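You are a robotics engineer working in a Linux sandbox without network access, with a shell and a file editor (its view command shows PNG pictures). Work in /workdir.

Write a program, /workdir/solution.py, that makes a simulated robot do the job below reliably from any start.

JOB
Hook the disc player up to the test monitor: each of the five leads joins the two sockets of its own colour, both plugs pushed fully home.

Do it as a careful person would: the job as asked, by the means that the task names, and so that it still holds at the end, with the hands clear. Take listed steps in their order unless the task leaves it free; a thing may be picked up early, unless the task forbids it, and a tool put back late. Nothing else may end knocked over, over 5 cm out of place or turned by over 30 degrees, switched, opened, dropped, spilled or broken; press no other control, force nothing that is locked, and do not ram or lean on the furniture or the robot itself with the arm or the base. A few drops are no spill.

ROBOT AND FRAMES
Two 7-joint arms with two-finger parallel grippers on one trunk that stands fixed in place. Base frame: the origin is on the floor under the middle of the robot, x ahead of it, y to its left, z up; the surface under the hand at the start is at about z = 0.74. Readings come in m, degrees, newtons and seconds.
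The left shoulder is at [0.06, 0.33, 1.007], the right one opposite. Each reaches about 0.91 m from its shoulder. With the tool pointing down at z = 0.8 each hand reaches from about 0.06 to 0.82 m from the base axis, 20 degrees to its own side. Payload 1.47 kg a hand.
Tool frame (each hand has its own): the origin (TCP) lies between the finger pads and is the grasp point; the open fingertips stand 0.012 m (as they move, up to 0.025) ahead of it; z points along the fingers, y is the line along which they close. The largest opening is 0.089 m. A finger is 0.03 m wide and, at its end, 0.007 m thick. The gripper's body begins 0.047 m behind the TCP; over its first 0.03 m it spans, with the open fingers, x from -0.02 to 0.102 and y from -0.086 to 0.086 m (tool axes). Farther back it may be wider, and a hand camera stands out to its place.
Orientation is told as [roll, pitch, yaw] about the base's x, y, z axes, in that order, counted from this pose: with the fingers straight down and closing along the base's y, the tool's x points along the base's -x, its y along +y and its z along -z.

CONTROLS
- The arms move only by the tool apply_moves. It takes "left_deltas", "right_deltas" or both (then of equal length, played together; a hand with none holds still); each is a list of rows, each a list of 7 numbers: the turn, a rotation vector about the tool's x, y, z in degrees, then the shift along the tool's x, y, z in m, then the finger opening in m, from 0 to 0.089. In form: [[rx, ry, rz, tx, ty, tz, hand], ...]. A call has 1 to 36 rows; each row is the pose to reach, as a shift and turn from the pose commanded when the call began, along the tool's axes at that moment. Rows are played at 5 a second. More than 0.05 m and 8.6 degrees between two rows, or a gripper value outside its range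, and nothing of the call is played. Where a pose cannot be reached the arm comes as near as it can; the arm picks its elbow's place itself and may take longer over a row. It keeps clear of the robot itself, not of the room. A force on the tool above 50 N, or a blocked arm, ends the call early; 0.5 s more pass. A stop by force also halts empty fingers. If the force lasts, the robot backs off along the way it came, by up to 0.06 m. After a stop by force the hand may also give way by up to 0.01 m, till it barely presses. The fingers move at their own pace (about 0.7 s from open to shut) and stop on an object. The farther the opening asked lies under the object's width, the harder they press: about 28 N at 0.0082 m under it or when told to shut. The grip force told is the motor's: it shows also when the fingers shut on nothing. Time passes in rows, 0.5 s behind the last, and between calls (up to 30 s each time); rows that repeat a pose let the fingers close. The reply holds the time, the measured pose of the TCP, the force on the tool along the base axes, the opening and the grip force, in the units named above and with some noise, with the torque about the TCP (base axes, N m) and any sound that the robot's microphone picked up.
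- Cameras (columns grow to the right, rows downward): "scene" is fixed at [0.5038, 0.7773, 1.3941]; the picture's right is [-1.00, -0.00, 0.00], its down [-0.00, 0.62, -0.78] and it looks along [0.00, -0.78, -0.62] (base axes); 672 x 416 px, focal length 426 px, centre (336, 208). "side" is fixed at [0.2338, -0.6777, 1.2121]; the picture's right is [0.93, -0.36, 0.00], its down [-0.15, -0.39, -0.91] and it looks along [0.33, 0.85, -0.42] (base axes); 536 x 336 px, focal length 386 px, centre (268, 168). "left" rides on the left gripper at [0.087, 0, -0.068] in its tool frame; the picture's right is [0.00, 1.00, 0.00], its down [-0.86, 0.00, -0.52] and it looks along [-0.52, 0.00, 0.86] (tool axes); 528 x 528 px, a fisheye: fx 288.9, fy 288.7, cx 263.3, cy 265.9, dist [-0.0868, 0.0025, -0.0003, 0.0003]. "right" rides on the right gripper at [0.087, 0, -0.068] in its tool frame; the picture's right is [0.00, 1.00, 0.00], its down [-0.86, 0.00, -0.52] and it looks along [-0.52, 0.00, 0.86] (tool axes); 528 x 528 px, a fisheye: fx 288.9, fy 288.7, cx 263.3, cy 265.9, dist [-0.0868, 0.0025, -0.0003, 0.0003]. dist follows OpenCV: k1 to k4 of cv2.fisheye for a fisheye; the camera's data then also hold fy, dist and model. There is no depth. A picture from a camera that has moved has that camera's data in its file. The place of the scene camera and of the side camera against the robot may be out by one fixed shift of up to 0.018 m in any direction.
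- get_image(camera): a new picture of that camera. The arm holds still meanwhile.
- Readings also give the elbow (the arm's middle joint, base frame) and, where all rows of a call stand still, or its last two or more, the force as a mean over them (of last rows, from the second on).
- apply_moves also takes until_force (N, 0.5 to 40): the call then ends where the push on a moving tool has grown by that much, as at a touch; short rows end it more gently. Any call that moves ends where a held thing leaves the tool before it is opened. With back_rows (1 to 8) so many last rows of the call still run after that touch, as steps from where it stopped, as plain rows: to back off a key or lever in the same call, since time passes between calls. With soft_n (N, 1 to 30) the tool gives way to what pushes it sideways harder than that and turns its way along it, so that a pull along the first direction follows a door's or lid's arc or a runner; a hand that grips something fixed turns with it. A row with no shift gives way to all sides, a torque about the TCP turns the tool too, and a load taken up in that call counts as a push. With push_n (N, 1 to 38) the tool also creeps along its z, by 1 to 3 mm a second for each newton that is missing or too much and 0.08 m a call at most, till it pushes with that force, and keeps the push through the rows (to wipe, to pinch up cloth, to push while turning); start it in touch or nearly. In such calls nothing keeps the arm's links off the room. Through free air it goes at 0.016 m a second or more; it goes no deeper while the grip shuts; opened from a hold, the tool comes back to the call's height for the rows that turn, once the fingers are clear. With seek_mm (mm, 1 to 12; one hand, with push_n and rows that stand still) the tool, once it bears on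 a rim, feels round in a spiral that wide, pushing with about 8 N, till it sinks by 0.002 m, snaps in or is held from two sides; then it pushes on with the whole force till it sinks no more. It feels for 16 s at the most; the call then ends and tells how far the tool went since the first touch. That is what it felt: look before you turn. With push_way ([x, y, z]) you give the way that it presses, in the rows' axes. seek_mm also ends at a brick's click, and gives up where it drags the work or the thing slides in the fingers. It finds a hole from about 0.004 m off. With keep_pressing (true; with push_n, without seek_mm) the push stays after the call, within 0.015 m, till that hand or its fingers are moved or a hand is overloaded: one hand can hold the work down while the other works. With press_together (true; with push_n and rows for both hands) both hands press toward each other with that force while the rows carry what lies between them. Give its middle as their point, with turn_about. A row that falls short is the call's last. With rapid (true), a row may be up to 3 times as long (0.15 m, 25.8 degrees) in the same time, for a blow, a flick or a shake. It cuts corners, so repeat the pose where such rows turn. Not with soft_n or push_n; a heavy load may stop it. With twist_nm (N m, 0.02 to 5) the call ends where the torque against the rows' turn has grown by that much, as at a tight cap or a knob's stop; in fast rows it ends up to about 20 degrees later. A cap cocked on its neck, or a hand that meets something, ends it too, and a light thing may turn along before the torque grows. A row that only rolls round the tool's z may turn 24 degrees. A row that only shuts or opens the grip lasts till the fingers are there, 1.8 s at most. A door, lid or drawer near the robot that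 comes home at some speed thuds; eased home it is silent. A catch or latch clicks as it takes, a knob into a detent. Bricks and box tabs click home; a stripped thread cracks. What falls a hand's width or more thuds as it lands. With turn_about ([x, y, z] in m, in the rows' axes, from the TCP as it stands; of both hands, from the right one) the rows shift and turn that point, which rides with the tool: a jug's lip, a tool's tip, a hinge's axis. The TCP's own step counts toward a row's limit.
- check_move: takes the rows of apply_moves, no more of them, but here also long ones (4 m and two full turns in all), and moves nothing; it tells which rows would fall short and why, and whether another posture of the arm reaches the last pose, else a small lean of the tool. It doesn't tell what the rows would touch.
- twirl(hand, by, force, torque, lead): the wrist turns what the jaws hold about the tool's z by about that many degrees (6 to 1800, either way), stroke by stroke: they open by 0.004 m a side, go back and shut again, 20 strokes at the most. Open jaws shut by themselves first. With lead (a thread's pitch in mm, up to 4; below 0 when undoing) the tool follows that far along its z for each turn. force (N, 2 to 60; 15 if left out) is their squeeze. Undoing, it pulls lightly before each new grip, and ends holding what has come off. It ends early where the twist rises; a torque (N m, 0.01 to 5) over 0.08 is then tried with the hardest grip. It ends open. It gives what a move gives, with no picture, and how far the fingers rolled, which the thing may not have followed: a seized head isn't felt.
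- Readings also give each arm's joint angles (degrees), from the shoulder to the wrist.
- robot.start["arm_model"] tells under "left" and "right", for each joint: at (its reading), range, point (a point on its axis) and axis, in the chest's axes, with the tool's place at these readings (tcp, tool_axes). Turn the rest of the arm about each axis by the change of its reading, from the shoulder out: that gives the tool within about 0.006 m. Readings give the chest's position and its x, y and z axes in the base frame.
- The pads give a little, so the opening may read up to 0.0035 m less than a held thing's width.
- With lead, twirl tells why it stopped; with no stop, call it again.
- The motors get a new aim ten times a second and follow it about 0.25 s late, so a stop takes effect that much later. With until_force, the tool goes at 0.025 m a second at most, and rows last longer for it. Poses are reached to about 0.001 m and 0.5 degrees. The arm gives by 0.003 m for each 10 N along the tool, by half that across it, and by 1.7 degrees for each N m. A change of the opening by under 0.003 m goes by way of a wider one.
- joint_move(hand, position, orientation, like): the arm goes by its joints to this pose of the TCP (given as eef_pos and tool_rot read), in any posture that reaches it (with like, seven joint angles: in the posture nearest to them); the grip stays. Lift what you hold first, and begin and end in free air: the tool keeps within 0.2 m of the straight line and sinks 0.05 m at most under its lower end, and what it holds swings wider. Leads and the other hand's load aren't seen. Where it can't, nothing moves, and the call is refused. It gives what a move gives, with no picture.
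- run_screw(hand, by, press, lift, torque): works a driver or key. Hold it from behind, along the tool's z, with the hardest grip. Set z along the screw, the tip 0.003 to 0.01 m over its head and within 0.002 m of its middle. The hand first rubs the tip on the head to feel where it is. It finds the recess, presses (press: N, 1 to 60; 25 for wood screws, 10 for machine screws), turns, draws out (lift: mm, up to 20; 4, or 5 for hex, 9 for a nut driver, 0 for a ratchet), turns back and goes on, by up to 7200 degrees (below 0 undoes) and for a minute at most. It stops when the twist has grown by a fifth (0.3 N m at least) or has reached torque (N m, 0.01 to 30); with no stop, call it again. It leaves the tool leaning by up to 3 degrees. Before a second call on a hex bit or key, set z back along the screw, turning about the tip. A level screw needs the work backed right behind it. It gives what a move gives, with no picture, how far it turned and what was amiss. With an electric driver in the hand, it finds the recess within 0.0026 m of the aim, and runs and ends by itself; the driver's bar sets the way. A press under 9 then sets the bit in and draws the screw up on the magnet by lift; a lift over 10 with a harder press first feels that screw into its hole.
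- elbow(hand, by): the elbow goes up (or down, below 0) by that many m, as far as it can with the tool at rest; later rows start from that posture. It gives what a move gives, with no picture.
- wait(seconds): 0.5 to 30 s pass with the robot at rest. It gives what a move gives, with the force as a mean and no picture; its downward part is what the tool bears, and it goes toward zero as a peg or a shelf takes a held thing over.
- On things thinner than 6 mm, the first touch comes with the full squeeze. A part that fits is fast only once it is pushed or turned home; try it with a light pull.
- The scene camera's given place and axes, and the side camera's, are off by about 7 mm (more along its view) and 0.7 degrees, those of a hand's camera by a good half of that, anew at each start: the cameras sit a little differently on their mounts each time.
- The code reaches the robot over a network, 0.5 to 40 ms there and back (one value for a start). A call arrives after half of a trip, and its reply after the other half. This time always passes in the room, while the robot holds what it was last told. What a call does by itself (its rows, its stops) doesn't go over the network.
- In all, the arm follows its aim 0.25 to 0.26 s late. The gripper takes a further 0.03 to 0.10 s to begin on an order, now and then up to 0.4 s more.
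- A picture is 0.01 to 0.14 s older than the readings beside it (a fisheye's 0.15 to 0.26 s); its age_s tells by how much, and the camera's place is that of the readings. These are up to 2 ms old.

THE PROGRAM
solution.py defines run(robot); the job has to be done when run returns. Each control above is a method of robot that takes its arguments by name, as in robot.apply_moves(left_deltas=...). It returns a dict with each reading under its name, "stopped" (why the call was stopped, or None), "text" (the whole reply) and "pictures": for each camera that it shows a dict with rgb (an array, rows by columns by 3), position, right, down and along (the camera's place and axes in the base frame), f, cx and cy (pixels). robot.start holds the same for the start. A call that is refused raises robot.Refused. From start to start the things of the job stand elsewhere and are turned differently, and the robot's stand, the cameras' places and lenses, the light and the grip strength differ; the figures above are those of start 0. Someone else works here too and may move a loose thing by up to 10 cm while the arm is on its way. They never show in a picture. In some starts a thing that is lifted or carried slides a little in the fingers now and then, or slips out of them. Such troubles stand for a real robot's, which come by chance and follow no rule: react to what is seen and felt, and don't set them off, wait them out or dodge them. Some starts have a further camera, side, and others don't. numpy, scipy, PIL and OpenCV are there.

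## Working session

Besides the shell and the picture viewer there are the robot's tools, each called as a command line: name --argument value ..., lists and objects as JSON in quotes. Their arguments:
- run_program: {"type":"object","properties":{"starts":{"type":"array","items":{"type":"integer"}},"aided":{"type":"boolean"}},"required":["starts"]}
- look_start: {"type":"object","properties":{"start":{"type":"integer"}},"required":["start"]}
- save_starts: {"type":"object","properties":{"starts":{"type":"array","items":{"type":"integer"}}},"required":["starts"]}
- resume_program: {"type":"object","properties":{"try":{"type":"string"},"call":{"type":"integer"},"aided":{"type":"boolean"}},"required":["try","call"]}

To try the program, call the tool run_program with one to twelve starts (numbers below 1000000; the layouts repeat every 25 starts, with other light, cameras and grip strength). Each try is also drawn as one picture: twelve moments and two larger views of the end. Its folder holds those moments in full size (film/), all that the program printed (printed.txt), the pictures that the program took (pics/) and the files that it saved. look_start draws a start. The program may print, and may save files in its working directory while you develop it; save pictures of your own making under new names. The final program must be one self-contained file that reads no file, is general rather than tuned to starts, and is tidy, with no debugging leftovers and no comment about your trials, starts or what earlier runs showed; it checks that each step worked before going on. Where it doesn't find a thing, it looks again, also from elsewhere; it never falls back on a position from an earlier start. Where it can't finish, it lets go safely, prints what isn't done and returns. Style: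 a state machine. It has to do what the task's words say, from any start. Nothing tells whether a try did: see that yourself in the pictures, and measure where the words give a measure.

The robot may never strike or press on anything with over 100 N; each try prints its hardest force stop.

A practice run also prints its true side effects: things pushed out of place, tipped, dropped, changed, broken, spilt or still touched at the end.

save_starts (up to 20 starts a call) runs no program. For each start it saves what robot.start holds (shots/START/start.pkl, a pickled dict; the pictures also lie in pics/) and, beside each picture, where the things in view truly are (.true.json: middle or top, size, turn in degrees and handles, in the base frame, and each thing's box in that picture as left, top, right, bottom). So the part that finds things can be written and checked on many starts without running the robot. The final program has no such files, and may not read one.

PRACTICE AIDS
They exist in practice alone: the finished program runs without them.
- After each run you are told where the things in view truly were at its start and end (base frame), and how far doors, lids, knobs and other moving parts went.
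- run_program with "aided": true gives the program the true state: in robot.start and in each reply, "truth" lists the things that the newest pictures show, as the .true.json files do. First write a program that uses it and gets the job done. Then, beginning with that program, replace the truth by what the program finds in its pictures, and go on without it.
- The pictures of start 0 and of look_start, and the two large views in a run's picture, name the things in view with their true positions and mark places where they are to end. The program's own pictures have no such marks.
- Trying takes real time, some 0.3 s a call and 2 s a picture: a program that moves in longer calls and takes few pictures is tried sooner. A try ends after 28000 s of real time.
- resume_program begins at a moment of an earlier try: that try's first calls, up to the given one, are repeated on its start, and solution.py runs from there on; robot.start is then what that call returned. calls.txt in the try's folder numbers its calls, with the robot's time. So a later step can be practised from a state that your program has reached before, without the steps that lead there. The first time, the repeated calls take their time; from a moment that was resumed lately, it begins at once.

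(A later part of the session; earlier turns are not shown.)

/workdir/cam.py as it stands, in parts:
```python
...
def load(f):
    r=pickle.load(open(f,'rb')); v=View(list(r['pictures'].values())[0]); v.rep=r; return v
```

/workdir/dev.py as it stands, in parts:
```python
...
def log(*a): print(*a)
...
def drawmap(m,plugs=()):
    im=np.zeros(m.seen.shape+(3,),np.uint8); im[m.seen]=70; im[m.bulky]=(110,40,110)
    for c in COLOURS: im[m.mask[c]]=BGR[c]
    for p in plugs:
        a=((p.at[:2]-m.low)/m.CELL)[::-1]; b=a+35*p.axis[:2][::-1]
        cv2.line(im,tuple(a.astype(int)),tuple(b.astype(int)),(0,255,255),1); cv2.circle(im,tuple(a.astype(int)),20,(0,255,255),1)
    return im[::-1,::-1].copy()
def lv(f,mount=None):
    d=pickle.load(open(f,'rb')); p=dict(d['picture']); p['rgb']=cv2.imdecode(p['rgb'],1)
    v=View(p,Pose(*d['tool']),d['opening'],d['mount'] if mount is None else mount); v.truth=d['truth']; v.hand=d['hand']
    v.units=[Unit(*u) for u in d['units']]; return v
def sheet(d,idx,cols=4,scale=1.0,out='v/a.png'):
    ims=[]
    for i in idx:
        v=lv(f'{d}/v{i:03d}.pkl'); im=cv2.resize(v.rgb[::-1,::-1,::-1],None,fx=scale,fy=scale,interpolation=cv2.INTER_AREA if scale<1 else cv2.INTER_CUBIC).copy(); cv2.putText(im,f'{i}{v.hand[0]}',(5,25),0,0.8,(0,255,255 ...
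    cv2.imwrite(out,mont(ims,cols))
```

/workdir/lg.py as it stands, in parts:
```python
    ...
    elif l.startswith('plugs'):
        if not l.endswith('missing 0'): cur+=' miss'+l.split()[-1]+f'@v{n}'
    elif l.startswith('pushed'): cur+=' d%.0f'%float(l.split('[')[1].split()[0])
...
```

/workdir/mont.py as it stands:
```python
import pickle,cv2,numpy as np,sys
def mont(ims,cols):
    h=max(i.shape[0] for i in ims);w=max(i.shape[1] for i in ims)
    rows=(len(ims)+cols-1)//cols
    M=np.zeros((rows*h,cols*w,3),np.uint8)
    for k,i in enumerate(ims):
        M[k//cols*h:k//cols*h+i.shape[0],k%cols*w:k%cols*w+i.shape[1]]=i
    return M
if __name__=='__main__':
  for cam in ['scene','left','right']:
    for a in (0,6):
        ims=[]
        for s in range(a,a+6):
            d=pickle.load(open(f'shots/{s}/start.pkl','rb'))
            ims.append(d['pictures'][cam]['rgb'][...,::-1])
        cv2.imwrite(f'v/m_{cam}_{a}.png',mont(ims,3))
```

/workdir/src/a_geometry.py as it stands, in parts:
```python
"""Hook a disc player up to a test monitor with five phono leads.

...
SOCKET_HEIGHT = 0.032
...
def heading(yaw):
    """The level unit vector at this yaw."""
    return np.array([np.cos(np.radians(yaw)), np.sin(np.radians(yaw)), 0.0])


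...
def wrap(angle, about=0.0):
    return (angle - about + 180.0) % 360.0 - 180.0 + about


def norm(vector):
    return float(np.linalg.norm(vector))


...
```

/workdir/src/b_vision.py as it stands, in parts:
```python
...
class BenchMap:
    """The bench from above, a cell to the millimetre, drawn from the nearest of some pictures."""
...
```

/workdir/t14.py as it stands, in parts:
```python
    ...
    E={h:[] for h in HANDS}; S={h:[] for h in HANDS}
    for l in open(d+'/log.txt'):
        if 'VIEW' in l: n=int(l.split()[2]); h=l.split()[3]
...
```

View /workdir/v/b.png

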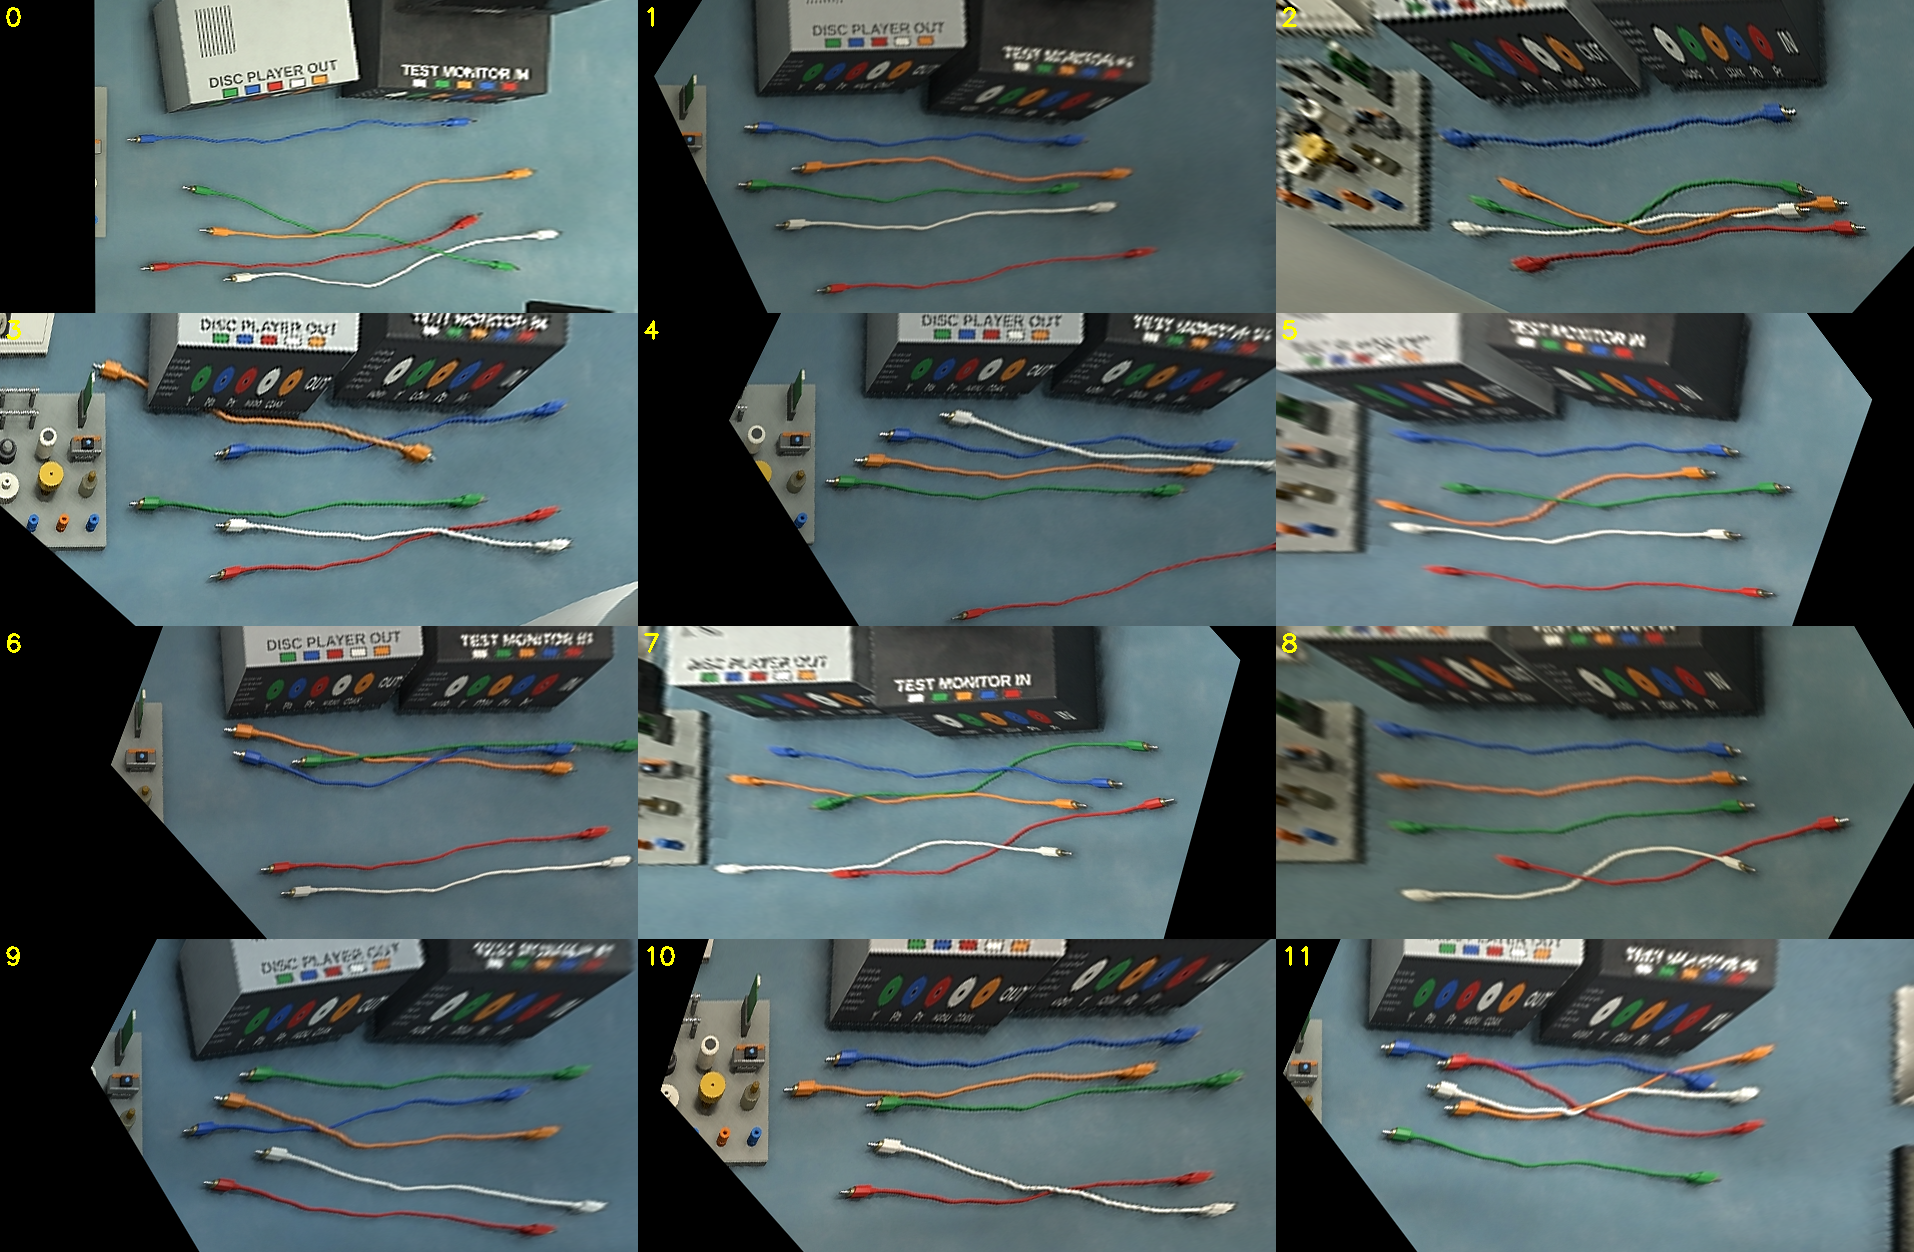

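View /workdir/v/a.png

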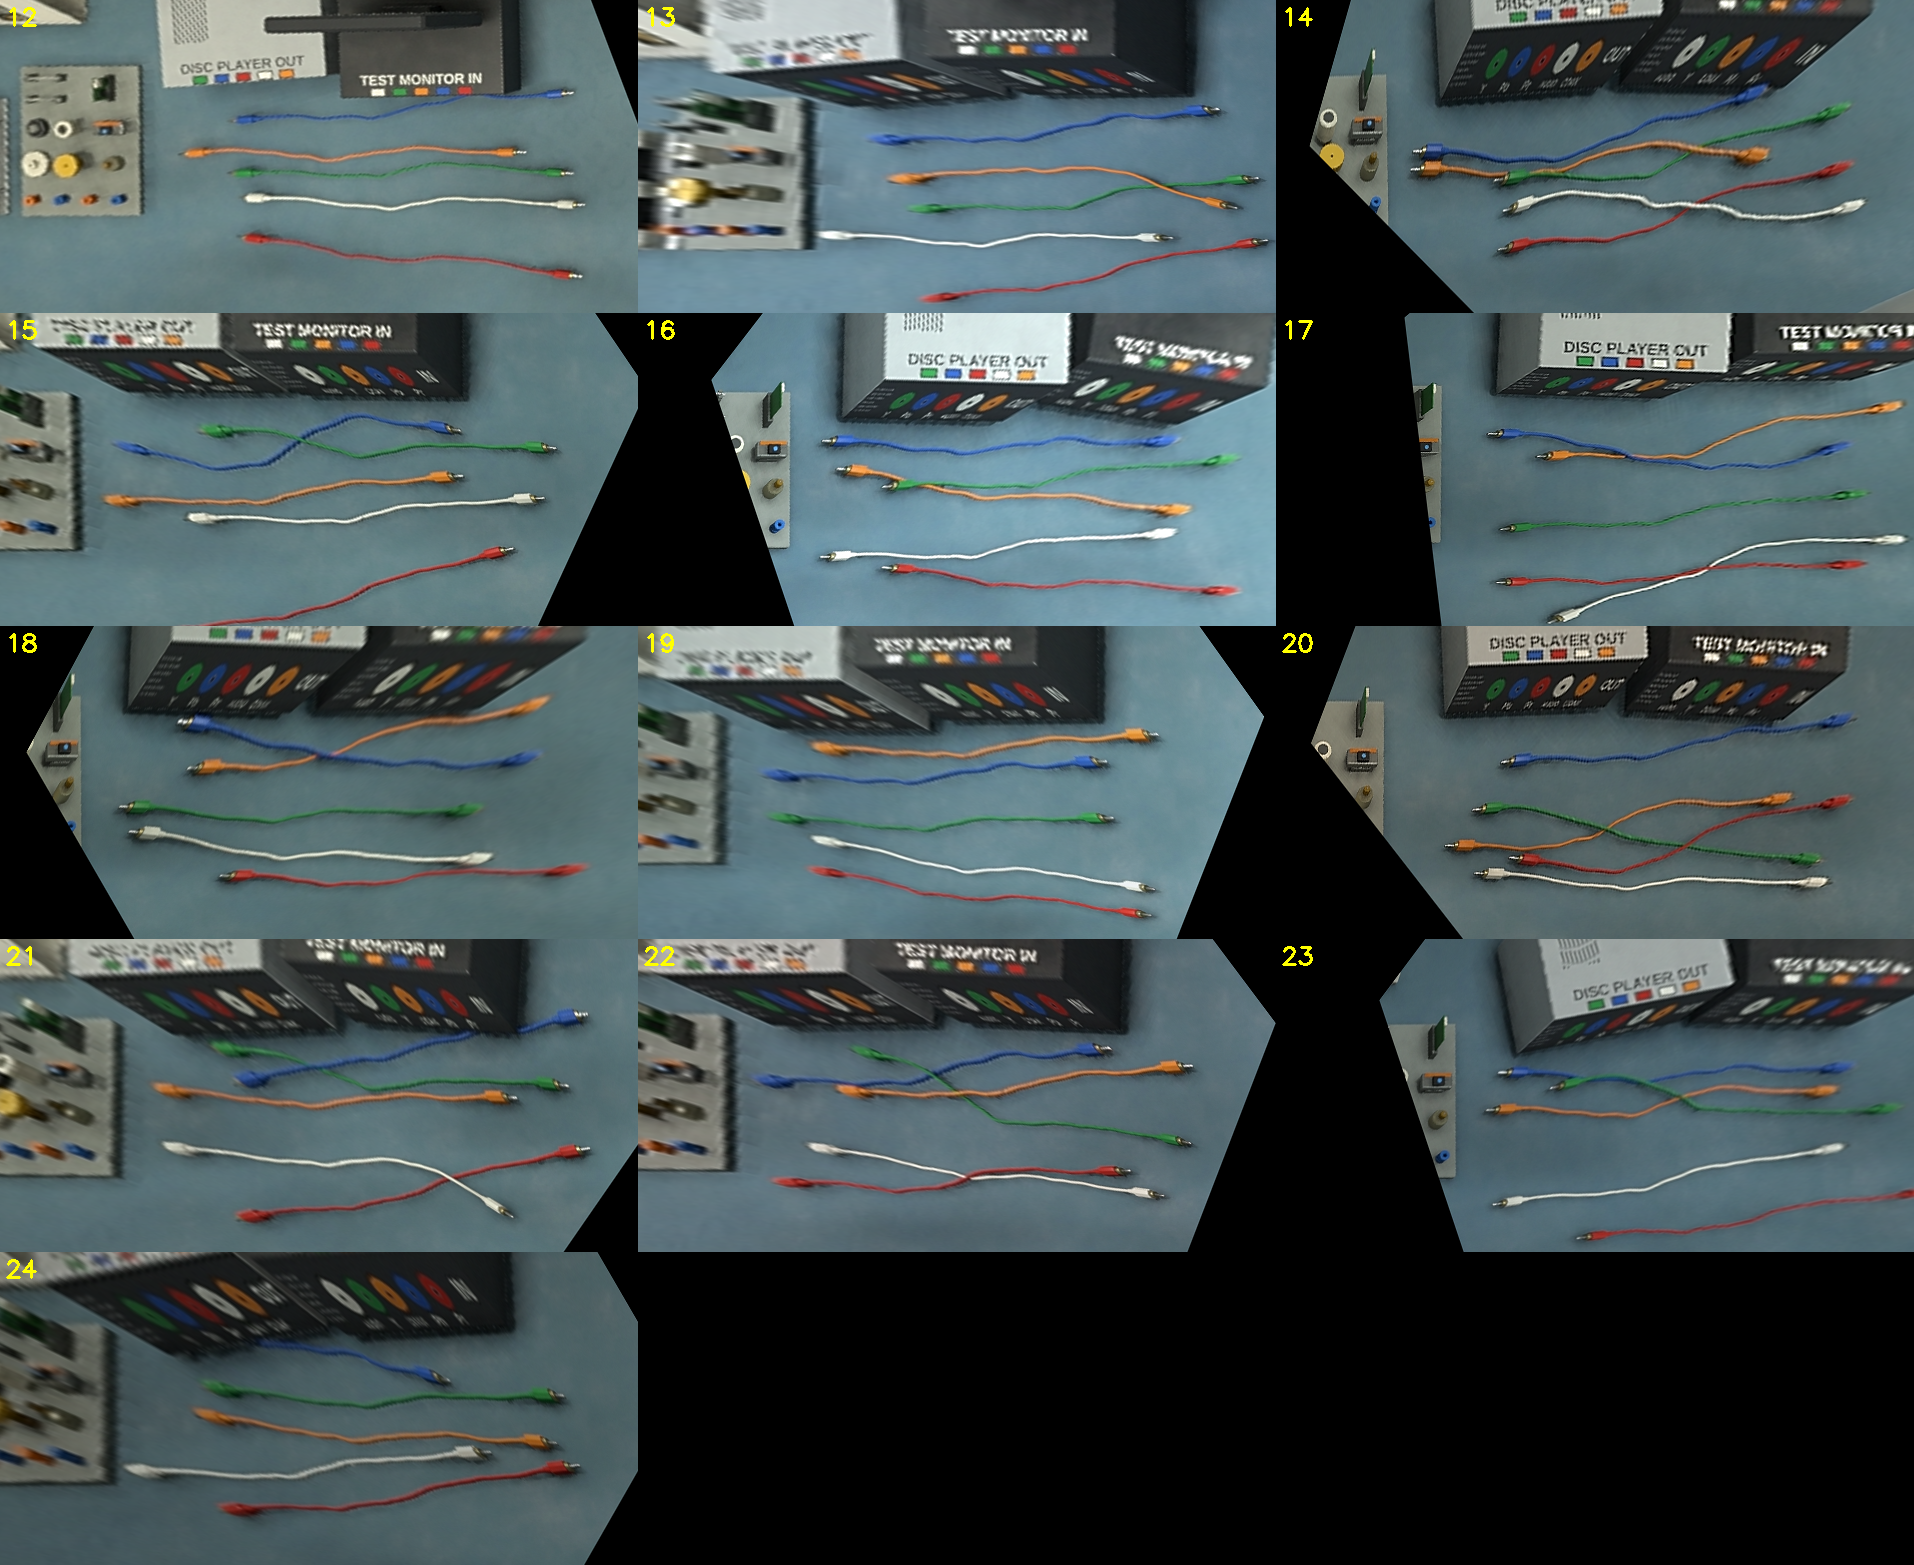

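```bash
cd /workdir && cat > t15.py <<'EOF'
from dev import *
import re
# maps at every plan of a run
d=glob.glob('runs/'+sys.argv[1])[-1]; n=0; ims=[]
for l in open(d+'/log.txt'):
    if 'VIEW' in l: n=int(l.split()[2])
    if l.startswith('plugs') and l.strip().endswith('missing 0'):
        vs=[lv(f'{d}/v{i:03d}.pkl') for i in (n-1,n)]; U=vs[1].units; mid=np.mean([u.centre for u in U],0)
        m=BenchMap(vs,U,mid[2]-SOCKET_HEIGHT,mid-[0.33,0.45,0],mid+[0.05,0.45,0]); im=drawmap(m); im=cv2.resize(im,None,fx=0.55,fy=0.55,interpolation=cv2.INTER_AREA); cv2.putText(im,str(n),(5,20),0,0.6,(0,255,255),2); ims.append(im)
cv2.imwrite('v/a.png',mont(ims[:12],3))
EOF
python3 t15.py 009_start27; cat runs/011_start25/printed.txt | grep -A0 -E "^seek" | cut -c1-600; python3 - <<'EOF'
import json,numpy as np,glob,re
t=json.load(open('/workdir/shots/3/pics/000_left.true.json')); print(str(t)[:700])
for d in sorted(glob.glob('/workdir/runs/009*')):
    L=open(d+'/log.txt').read().split('\n'); out=[]
    for i,l in enumerate(L):
        if l=='STATE CARRY':
            m=re.search(r'F\[([^\]]*)\]',L[i+1]); out.append(round(float(np.linalg.norm(eval('['+m.group(1)+']'))),1))
    print(d[-11:],out)
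EOF
```

```text
seek (0, 0) False [-4.5 -0.7  1. ] [16.1 -2.1 -0.1] [-5.48  0.49  0.24] 17.1 ['the right tool went since the first touch: [0.0079, -0.0021, -0.0004]', 'heard: snap', 'stopped in row 3 (right hand): it sank and bears again, or is held from two sides; the commanded pose is now the measured one'] slid 1
--
seek (-3, 0) False [-4.2 -3.  -0.9] [14.  -0.5  0.8] [-5.1  -0.13 -0.4 ] 11.5 ['the right tool went since the first touch: [0.0069, 0.0016, 0.0007]', 'stopped in row 3 (right hand): it sank and bears again, or is held from two sides; the commanded pose is now the measured one'] slid 0
--
seek (0, -3) False [-3.6  0.  -3.8] [11.  -1.7  1. ] [-5.09  0.3   0.42] 9.3 ['the right tool went since the first touch: [0.0075, -0.0026, 0.0055]', 'stopped in row 3 (right hand): it sank and bears again, or is held from two sides; the commanded pose is now the measured one'] slid 0
{'time_s': 0.0, 'things': [{'name': 'red phono lead', 'centre': [0.474, 0.015, 0.743], 'corners': [[0.437, 0.237, 0.746], [0.517, -0.206, 0.746], [0.517, -0.206, 0.746], [0.437, 0.237, 0.746]], 'top_z': 0.746, 'box': [54, 190, 270, 247]}, {'name': 'red plug', 'centre': [0.432, 0.262, 0.746], 'size': [0.013, 0.013, 0.055], 'yaw': 19.0, 'tilt': 90, 'foot_top_z': [0.74, 0.753], 'box': [270, 182, 307, 195]}, {'name': 'red plug', 'centre': [0.522, -0.231, 0.746], 'size': [0.013, 0.013, 0.055], 'yaw': 24.0, 'tilt': 90, 'foot_top_z': [0.74, 0.753], 'box': [41, 243, 55, 252]}, {'name': 'white phono lead', 'centre': [0.493, 0.001, 0.744], 'corners': [[0.473, -0.224, 0.746], [0.473, -0.224, 0.746], [0
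009_start25 [0.4, 0.5, 0.3, 0.5, 0.4, 0.4, 0.2, 0.5, 0.6, 0.4, 0.4, 0.3, 0.5]
009_start27 [0.3, 0.4, 0.3, 0.6, 0.3, 0.1, 0.4, 0.6, 0.2, 0.5, 0.6, 0.6, 0.2]
009_start30 [0.5, 0.2, 0.5, 0.3, 0.6, 0.4, 0.2, 0.1, 0.3, 0.3, 0.4, 0.2]
009_start36 [0.4, 0.4, 0.3, 0.6, 0.2, 8.3, 0.7, 0.6, 0.3, 0.7]
009_start39 [0.3, 0.1, 0.1, 0.2, 0.3, 0.3, 0.2, 0.0, 0.3]
009_start42 [0.6, 0.2, 0.3, 0.4, 0.2, 0.4, 0.5, 0.5, 0.8, 0.5]
```

View /workdir/v/a.png

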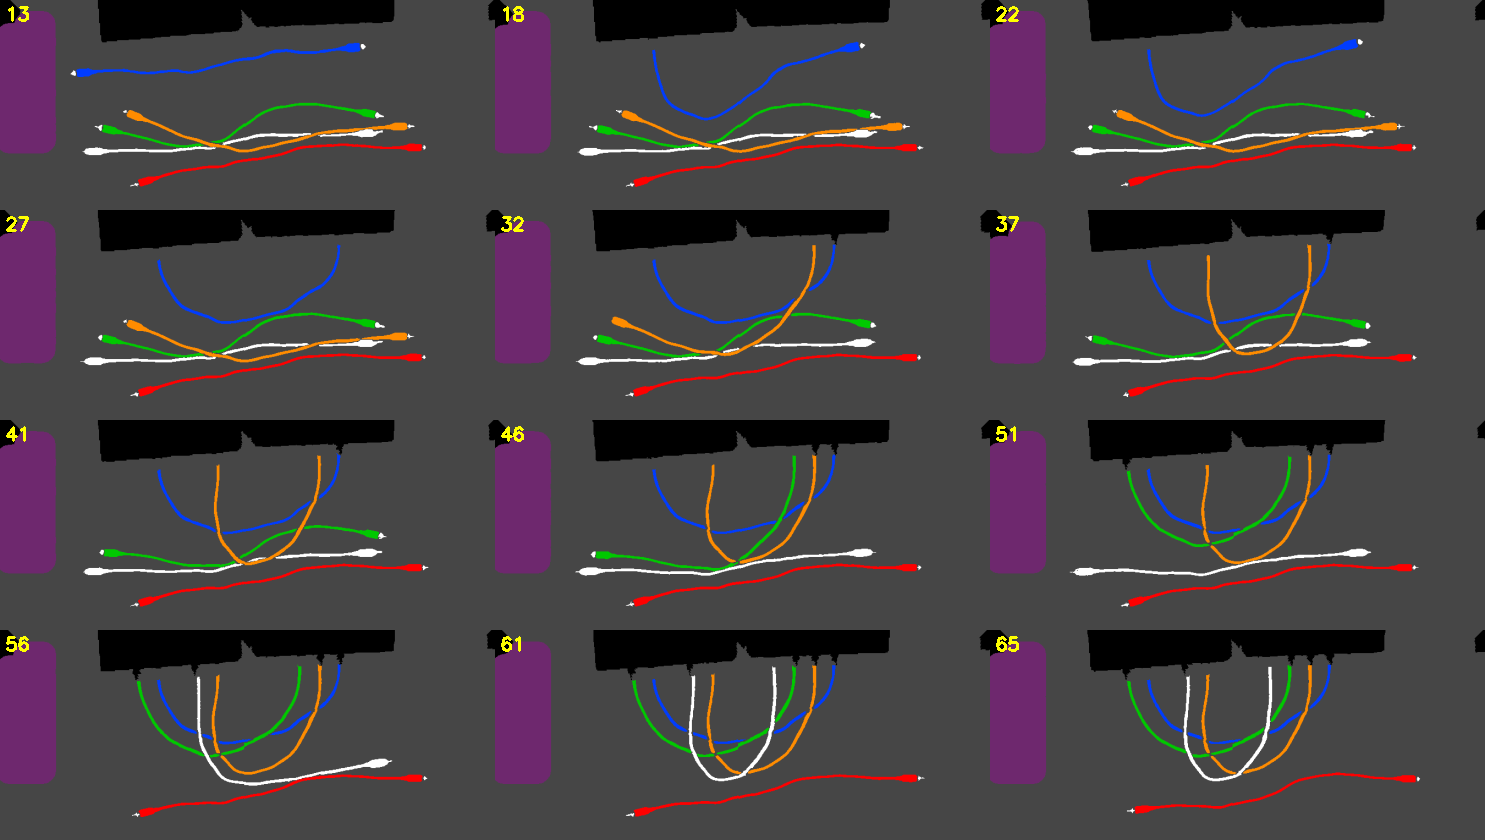

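```bash
cd /workdir && cat > t16.py <<'EOF'
from dev import *
def truth(n):
    T=[]
    for f in glob.glob(f'shots/{n}/pics/*.true.json'):
        for t in json.load(open(f))['things']:
            if not any(t['name']==s['name'] and norm(np.subtract(t.get('centre',[0,0,0]),s.get('centre',[0,0,0])))<0.002 for s in T): T.append(t)
    return T
T=truth(3); print([(t['name'],t.get('centre'),t.get('size'),t.get('yaw')) for t in T if 'plug' not in t['name'] and 'lead' not in t['name']][:8])
for n in range(25):
    T=truth(n); U=[t for t in T if t['name'] in('disc player','test monitor')]; P=[t for t in T if t['name'].endswith('plug')]
    out=[]
    for p in P:
        best=(9,)
        for u in U:
            yaw=wrap(2*(u['yaw']+90))/2 if abs(wrap(2*u['yaw'])/2)>45 else wrap(2*u['yaw'])/2
            l=(np.array(p['centre'])-u['centre'])@np.array([heading(yaw),heading(yaw+90)]).T
            d=norm(l-np.clip(l,[-0.085,-0.125],[0.085,0.125])); best=min(best,(d,u['name'][0],round(l[0]+0.085,3),round(l[1],3)))
        near=min(norm(np.subtract(p['centre'],q['centre'])) for q in P if q is not p)
        if best[0]<0.05: out.append((p['name'][0],round(best[0]*1000),*best[1:]))
        if near<0.03: out.append((p['name'][0],'adj',round(near*1000)))
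    print(n,len(P),len(U),*out)
EOF
python3 t16.py
```

```text
[('test monitor', [0.781, -0.034, 0.844], [0.25, 0.17, 0.208], -93.0)]
0 10 0
1 10 0
2 10 0
3 10 1
4 10 0
5 10 0
6 10 0
7 10 1
8 10 0
9 10 0
10 10 0
11 10 0
12 10 0
13 10 0
14 10 0 ('o', 'adj', 28) ('b', 'adj', 28)
15 10 0
16 10 0
17 10 0
18 10 0
19 10 0
20 10 0
21 10 0
22 10 0
23 10 0
24 10 0
```

```bash
cd /workdir && python3 - <<'EOF'
import json,glob
for f in glob.glob('shots/3/pics/*.true.json'):
    print(f[-22:],[ {k:v for k,v in t.items() if k not in('box',)} for t in json.load(open(f))['things'] if 'plug' not in t['name'] and 'lead' not in t['name']][:4])
EOF
ls runs/009_start27 | grep -v pkl; cat runs/009_start27/printed.txt | head -20
```

```text
ics/000_side.true.json [{'name': 'test monitor', 'centre': [0.781, -0.034, 0.844], 'size': [0.25, 0.17, 0.208], 'yaw': -93.0, 'tilt': 0, 'foot_top_z': [0.74, 0.948]}]
cs/000_scene.true.json [{'name': 'test monitor', 'centre': [0.781, -0.034, 0.844], 'size': [0.25, 0.17, 0.208], 'yaw': -93.0, 'tilt': 0, 'foot_top_z': [0.74, 0.948]}]
cs/000_right.true.json [{'name': 'test monitor', 'centre': [0.781, -0.034, 0.844], 'size': [0.25, 0.17, 0.208], 'yaw': -93.0, 'tilt': 0, 'foot_top_z': [0.74, 0.948]}]
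ics/000_left.true.json [{'name': 'test monitor', 'centre': [0.781, -0.034, 0.844], 'size': [0.25, 0.17, 0.208], 'yaw': -93.0, 'tilt': 0, 'foot_top_z': [0.74, 0.948]}]
cal.pk
calls.txt
film
film.png
log.txt
pics
printed.txt
solution.py
All five leads are home at both ends.
sim 512.4 real 1240 {'FIND_UNITS': 1, 'CALIBRATE': 1, 'PLAN': 14, 'TAKE_PLUG': 13, 'CARRY': 13, 'INSERT': 13, 'RELEASE': 10, 'LAY_DOWN': 3, 'CHECK': 1}
```

```bash
cd /workdir && python3 - <<'EOF'
import json,glob,collections
for n in (0,1,3,7,12,24):
    c=collections.Counter()
    for f in glob.glob(f'shots/{n}/pics/*.true.json'):
        j=json.load(open(f))
        for t in j['things']:
            if 'plug' not in t['name'] and 'lead' not in t['name']: c[t['name']]+=1
    print(n,dict(c),list(j))
EOF
grep -h "^units" runs/00[6789]*/log.txt | head -0; for d in runs/00[6789]*; do echo -n "${d:5} "; grep -m1 "^units" $d/log.txt | sed 's/array//g' || echo; done
```

```text
0 {'blue damper': 4} ['time_s', 'things']
1 {} ['time_s', 'things']
3 {'test monitor': 4} ['time_s', 'things']
7 {'test monitor': 4} ['time_s', 'things']
12 {'blue damper': 4} ['time_s', 'things']
24 {'blue damper': 4} ['time_s', 'things']
006_start102 006_start103 006_start106 006_start110 006_start111 006_start112 006_start114 006_start116 006_start118 006_start119 006_start121 006_start124 007_start21 007_start24 007_start3 008_start1 units [(([0.7096, 0.2901, 0.7717]), 2.0, False), (([ 0.6727, -0.0107,  0.7737]), -3.4, True)]
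008_start10 units [(([0.6744, 0.2346, 0.7714]), -2.3, False), (([ 0.6959, -0.039 ,  0.7735]), 0.6, True)]
009_start25 units [(([0.6929, 0.2289, 0.7729]), 8.3, False), (([ 0.6967, -0.0453,  0.7729]), -1.6, True)]
009_start27 units [(([0.6841, 0.1341, 0.7727]), 4.6, False), (([ 0.7058, -0.1462,  0.7727]), 2.2, True)]
009_start30 units [(([0.688 , 0.3019, 0.7719]), 2.7, False), (([0.7024, 0.0178, 0.7719]), -6.2, True)]
009_start36 units [(([0.7087, 0.3509, 0.7726]), -2.1, False), (([0.6854, 0.0749, 0.7726]), -4.1, True)]
009_start39 units [(([0.6806, 0.242 , 0.772 ]), 2.2, False), (([ 0.682 , -0.0293,  0.772 ]), -2.9, True)]
009_start42 units [(([0.6953, 0.1939, 0.7723]), -2.6, False), (([ 0.7143, -0.0888,  0.7723]), 0.2, True)]grep: runs/006_start102/log.txt: No such file or directory
grep: runs/006_start103/log.txt: No such file or directory
grep: runs/006_start106/log.txt: No such file or directory
grep: runs/006_start110/log.txt: No such file or directory
grep: runs/006_start111/log.txt: No such file or directory
grep: runs/006_start112/log.txt: No such file or directory
grep: runs/006_start114/log.txt: No such file or directory
grep: runs/006_start116/log.txt: No such file or directory
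grep: runs/006_start118/log.txt: No such file or directory
grep: runs/006_start119/log.txt: No such file or directory
grep: runs/006_start121/log.txt: No such file or directory
grep: runs/006_start124/log.txt: No such file or directory
```

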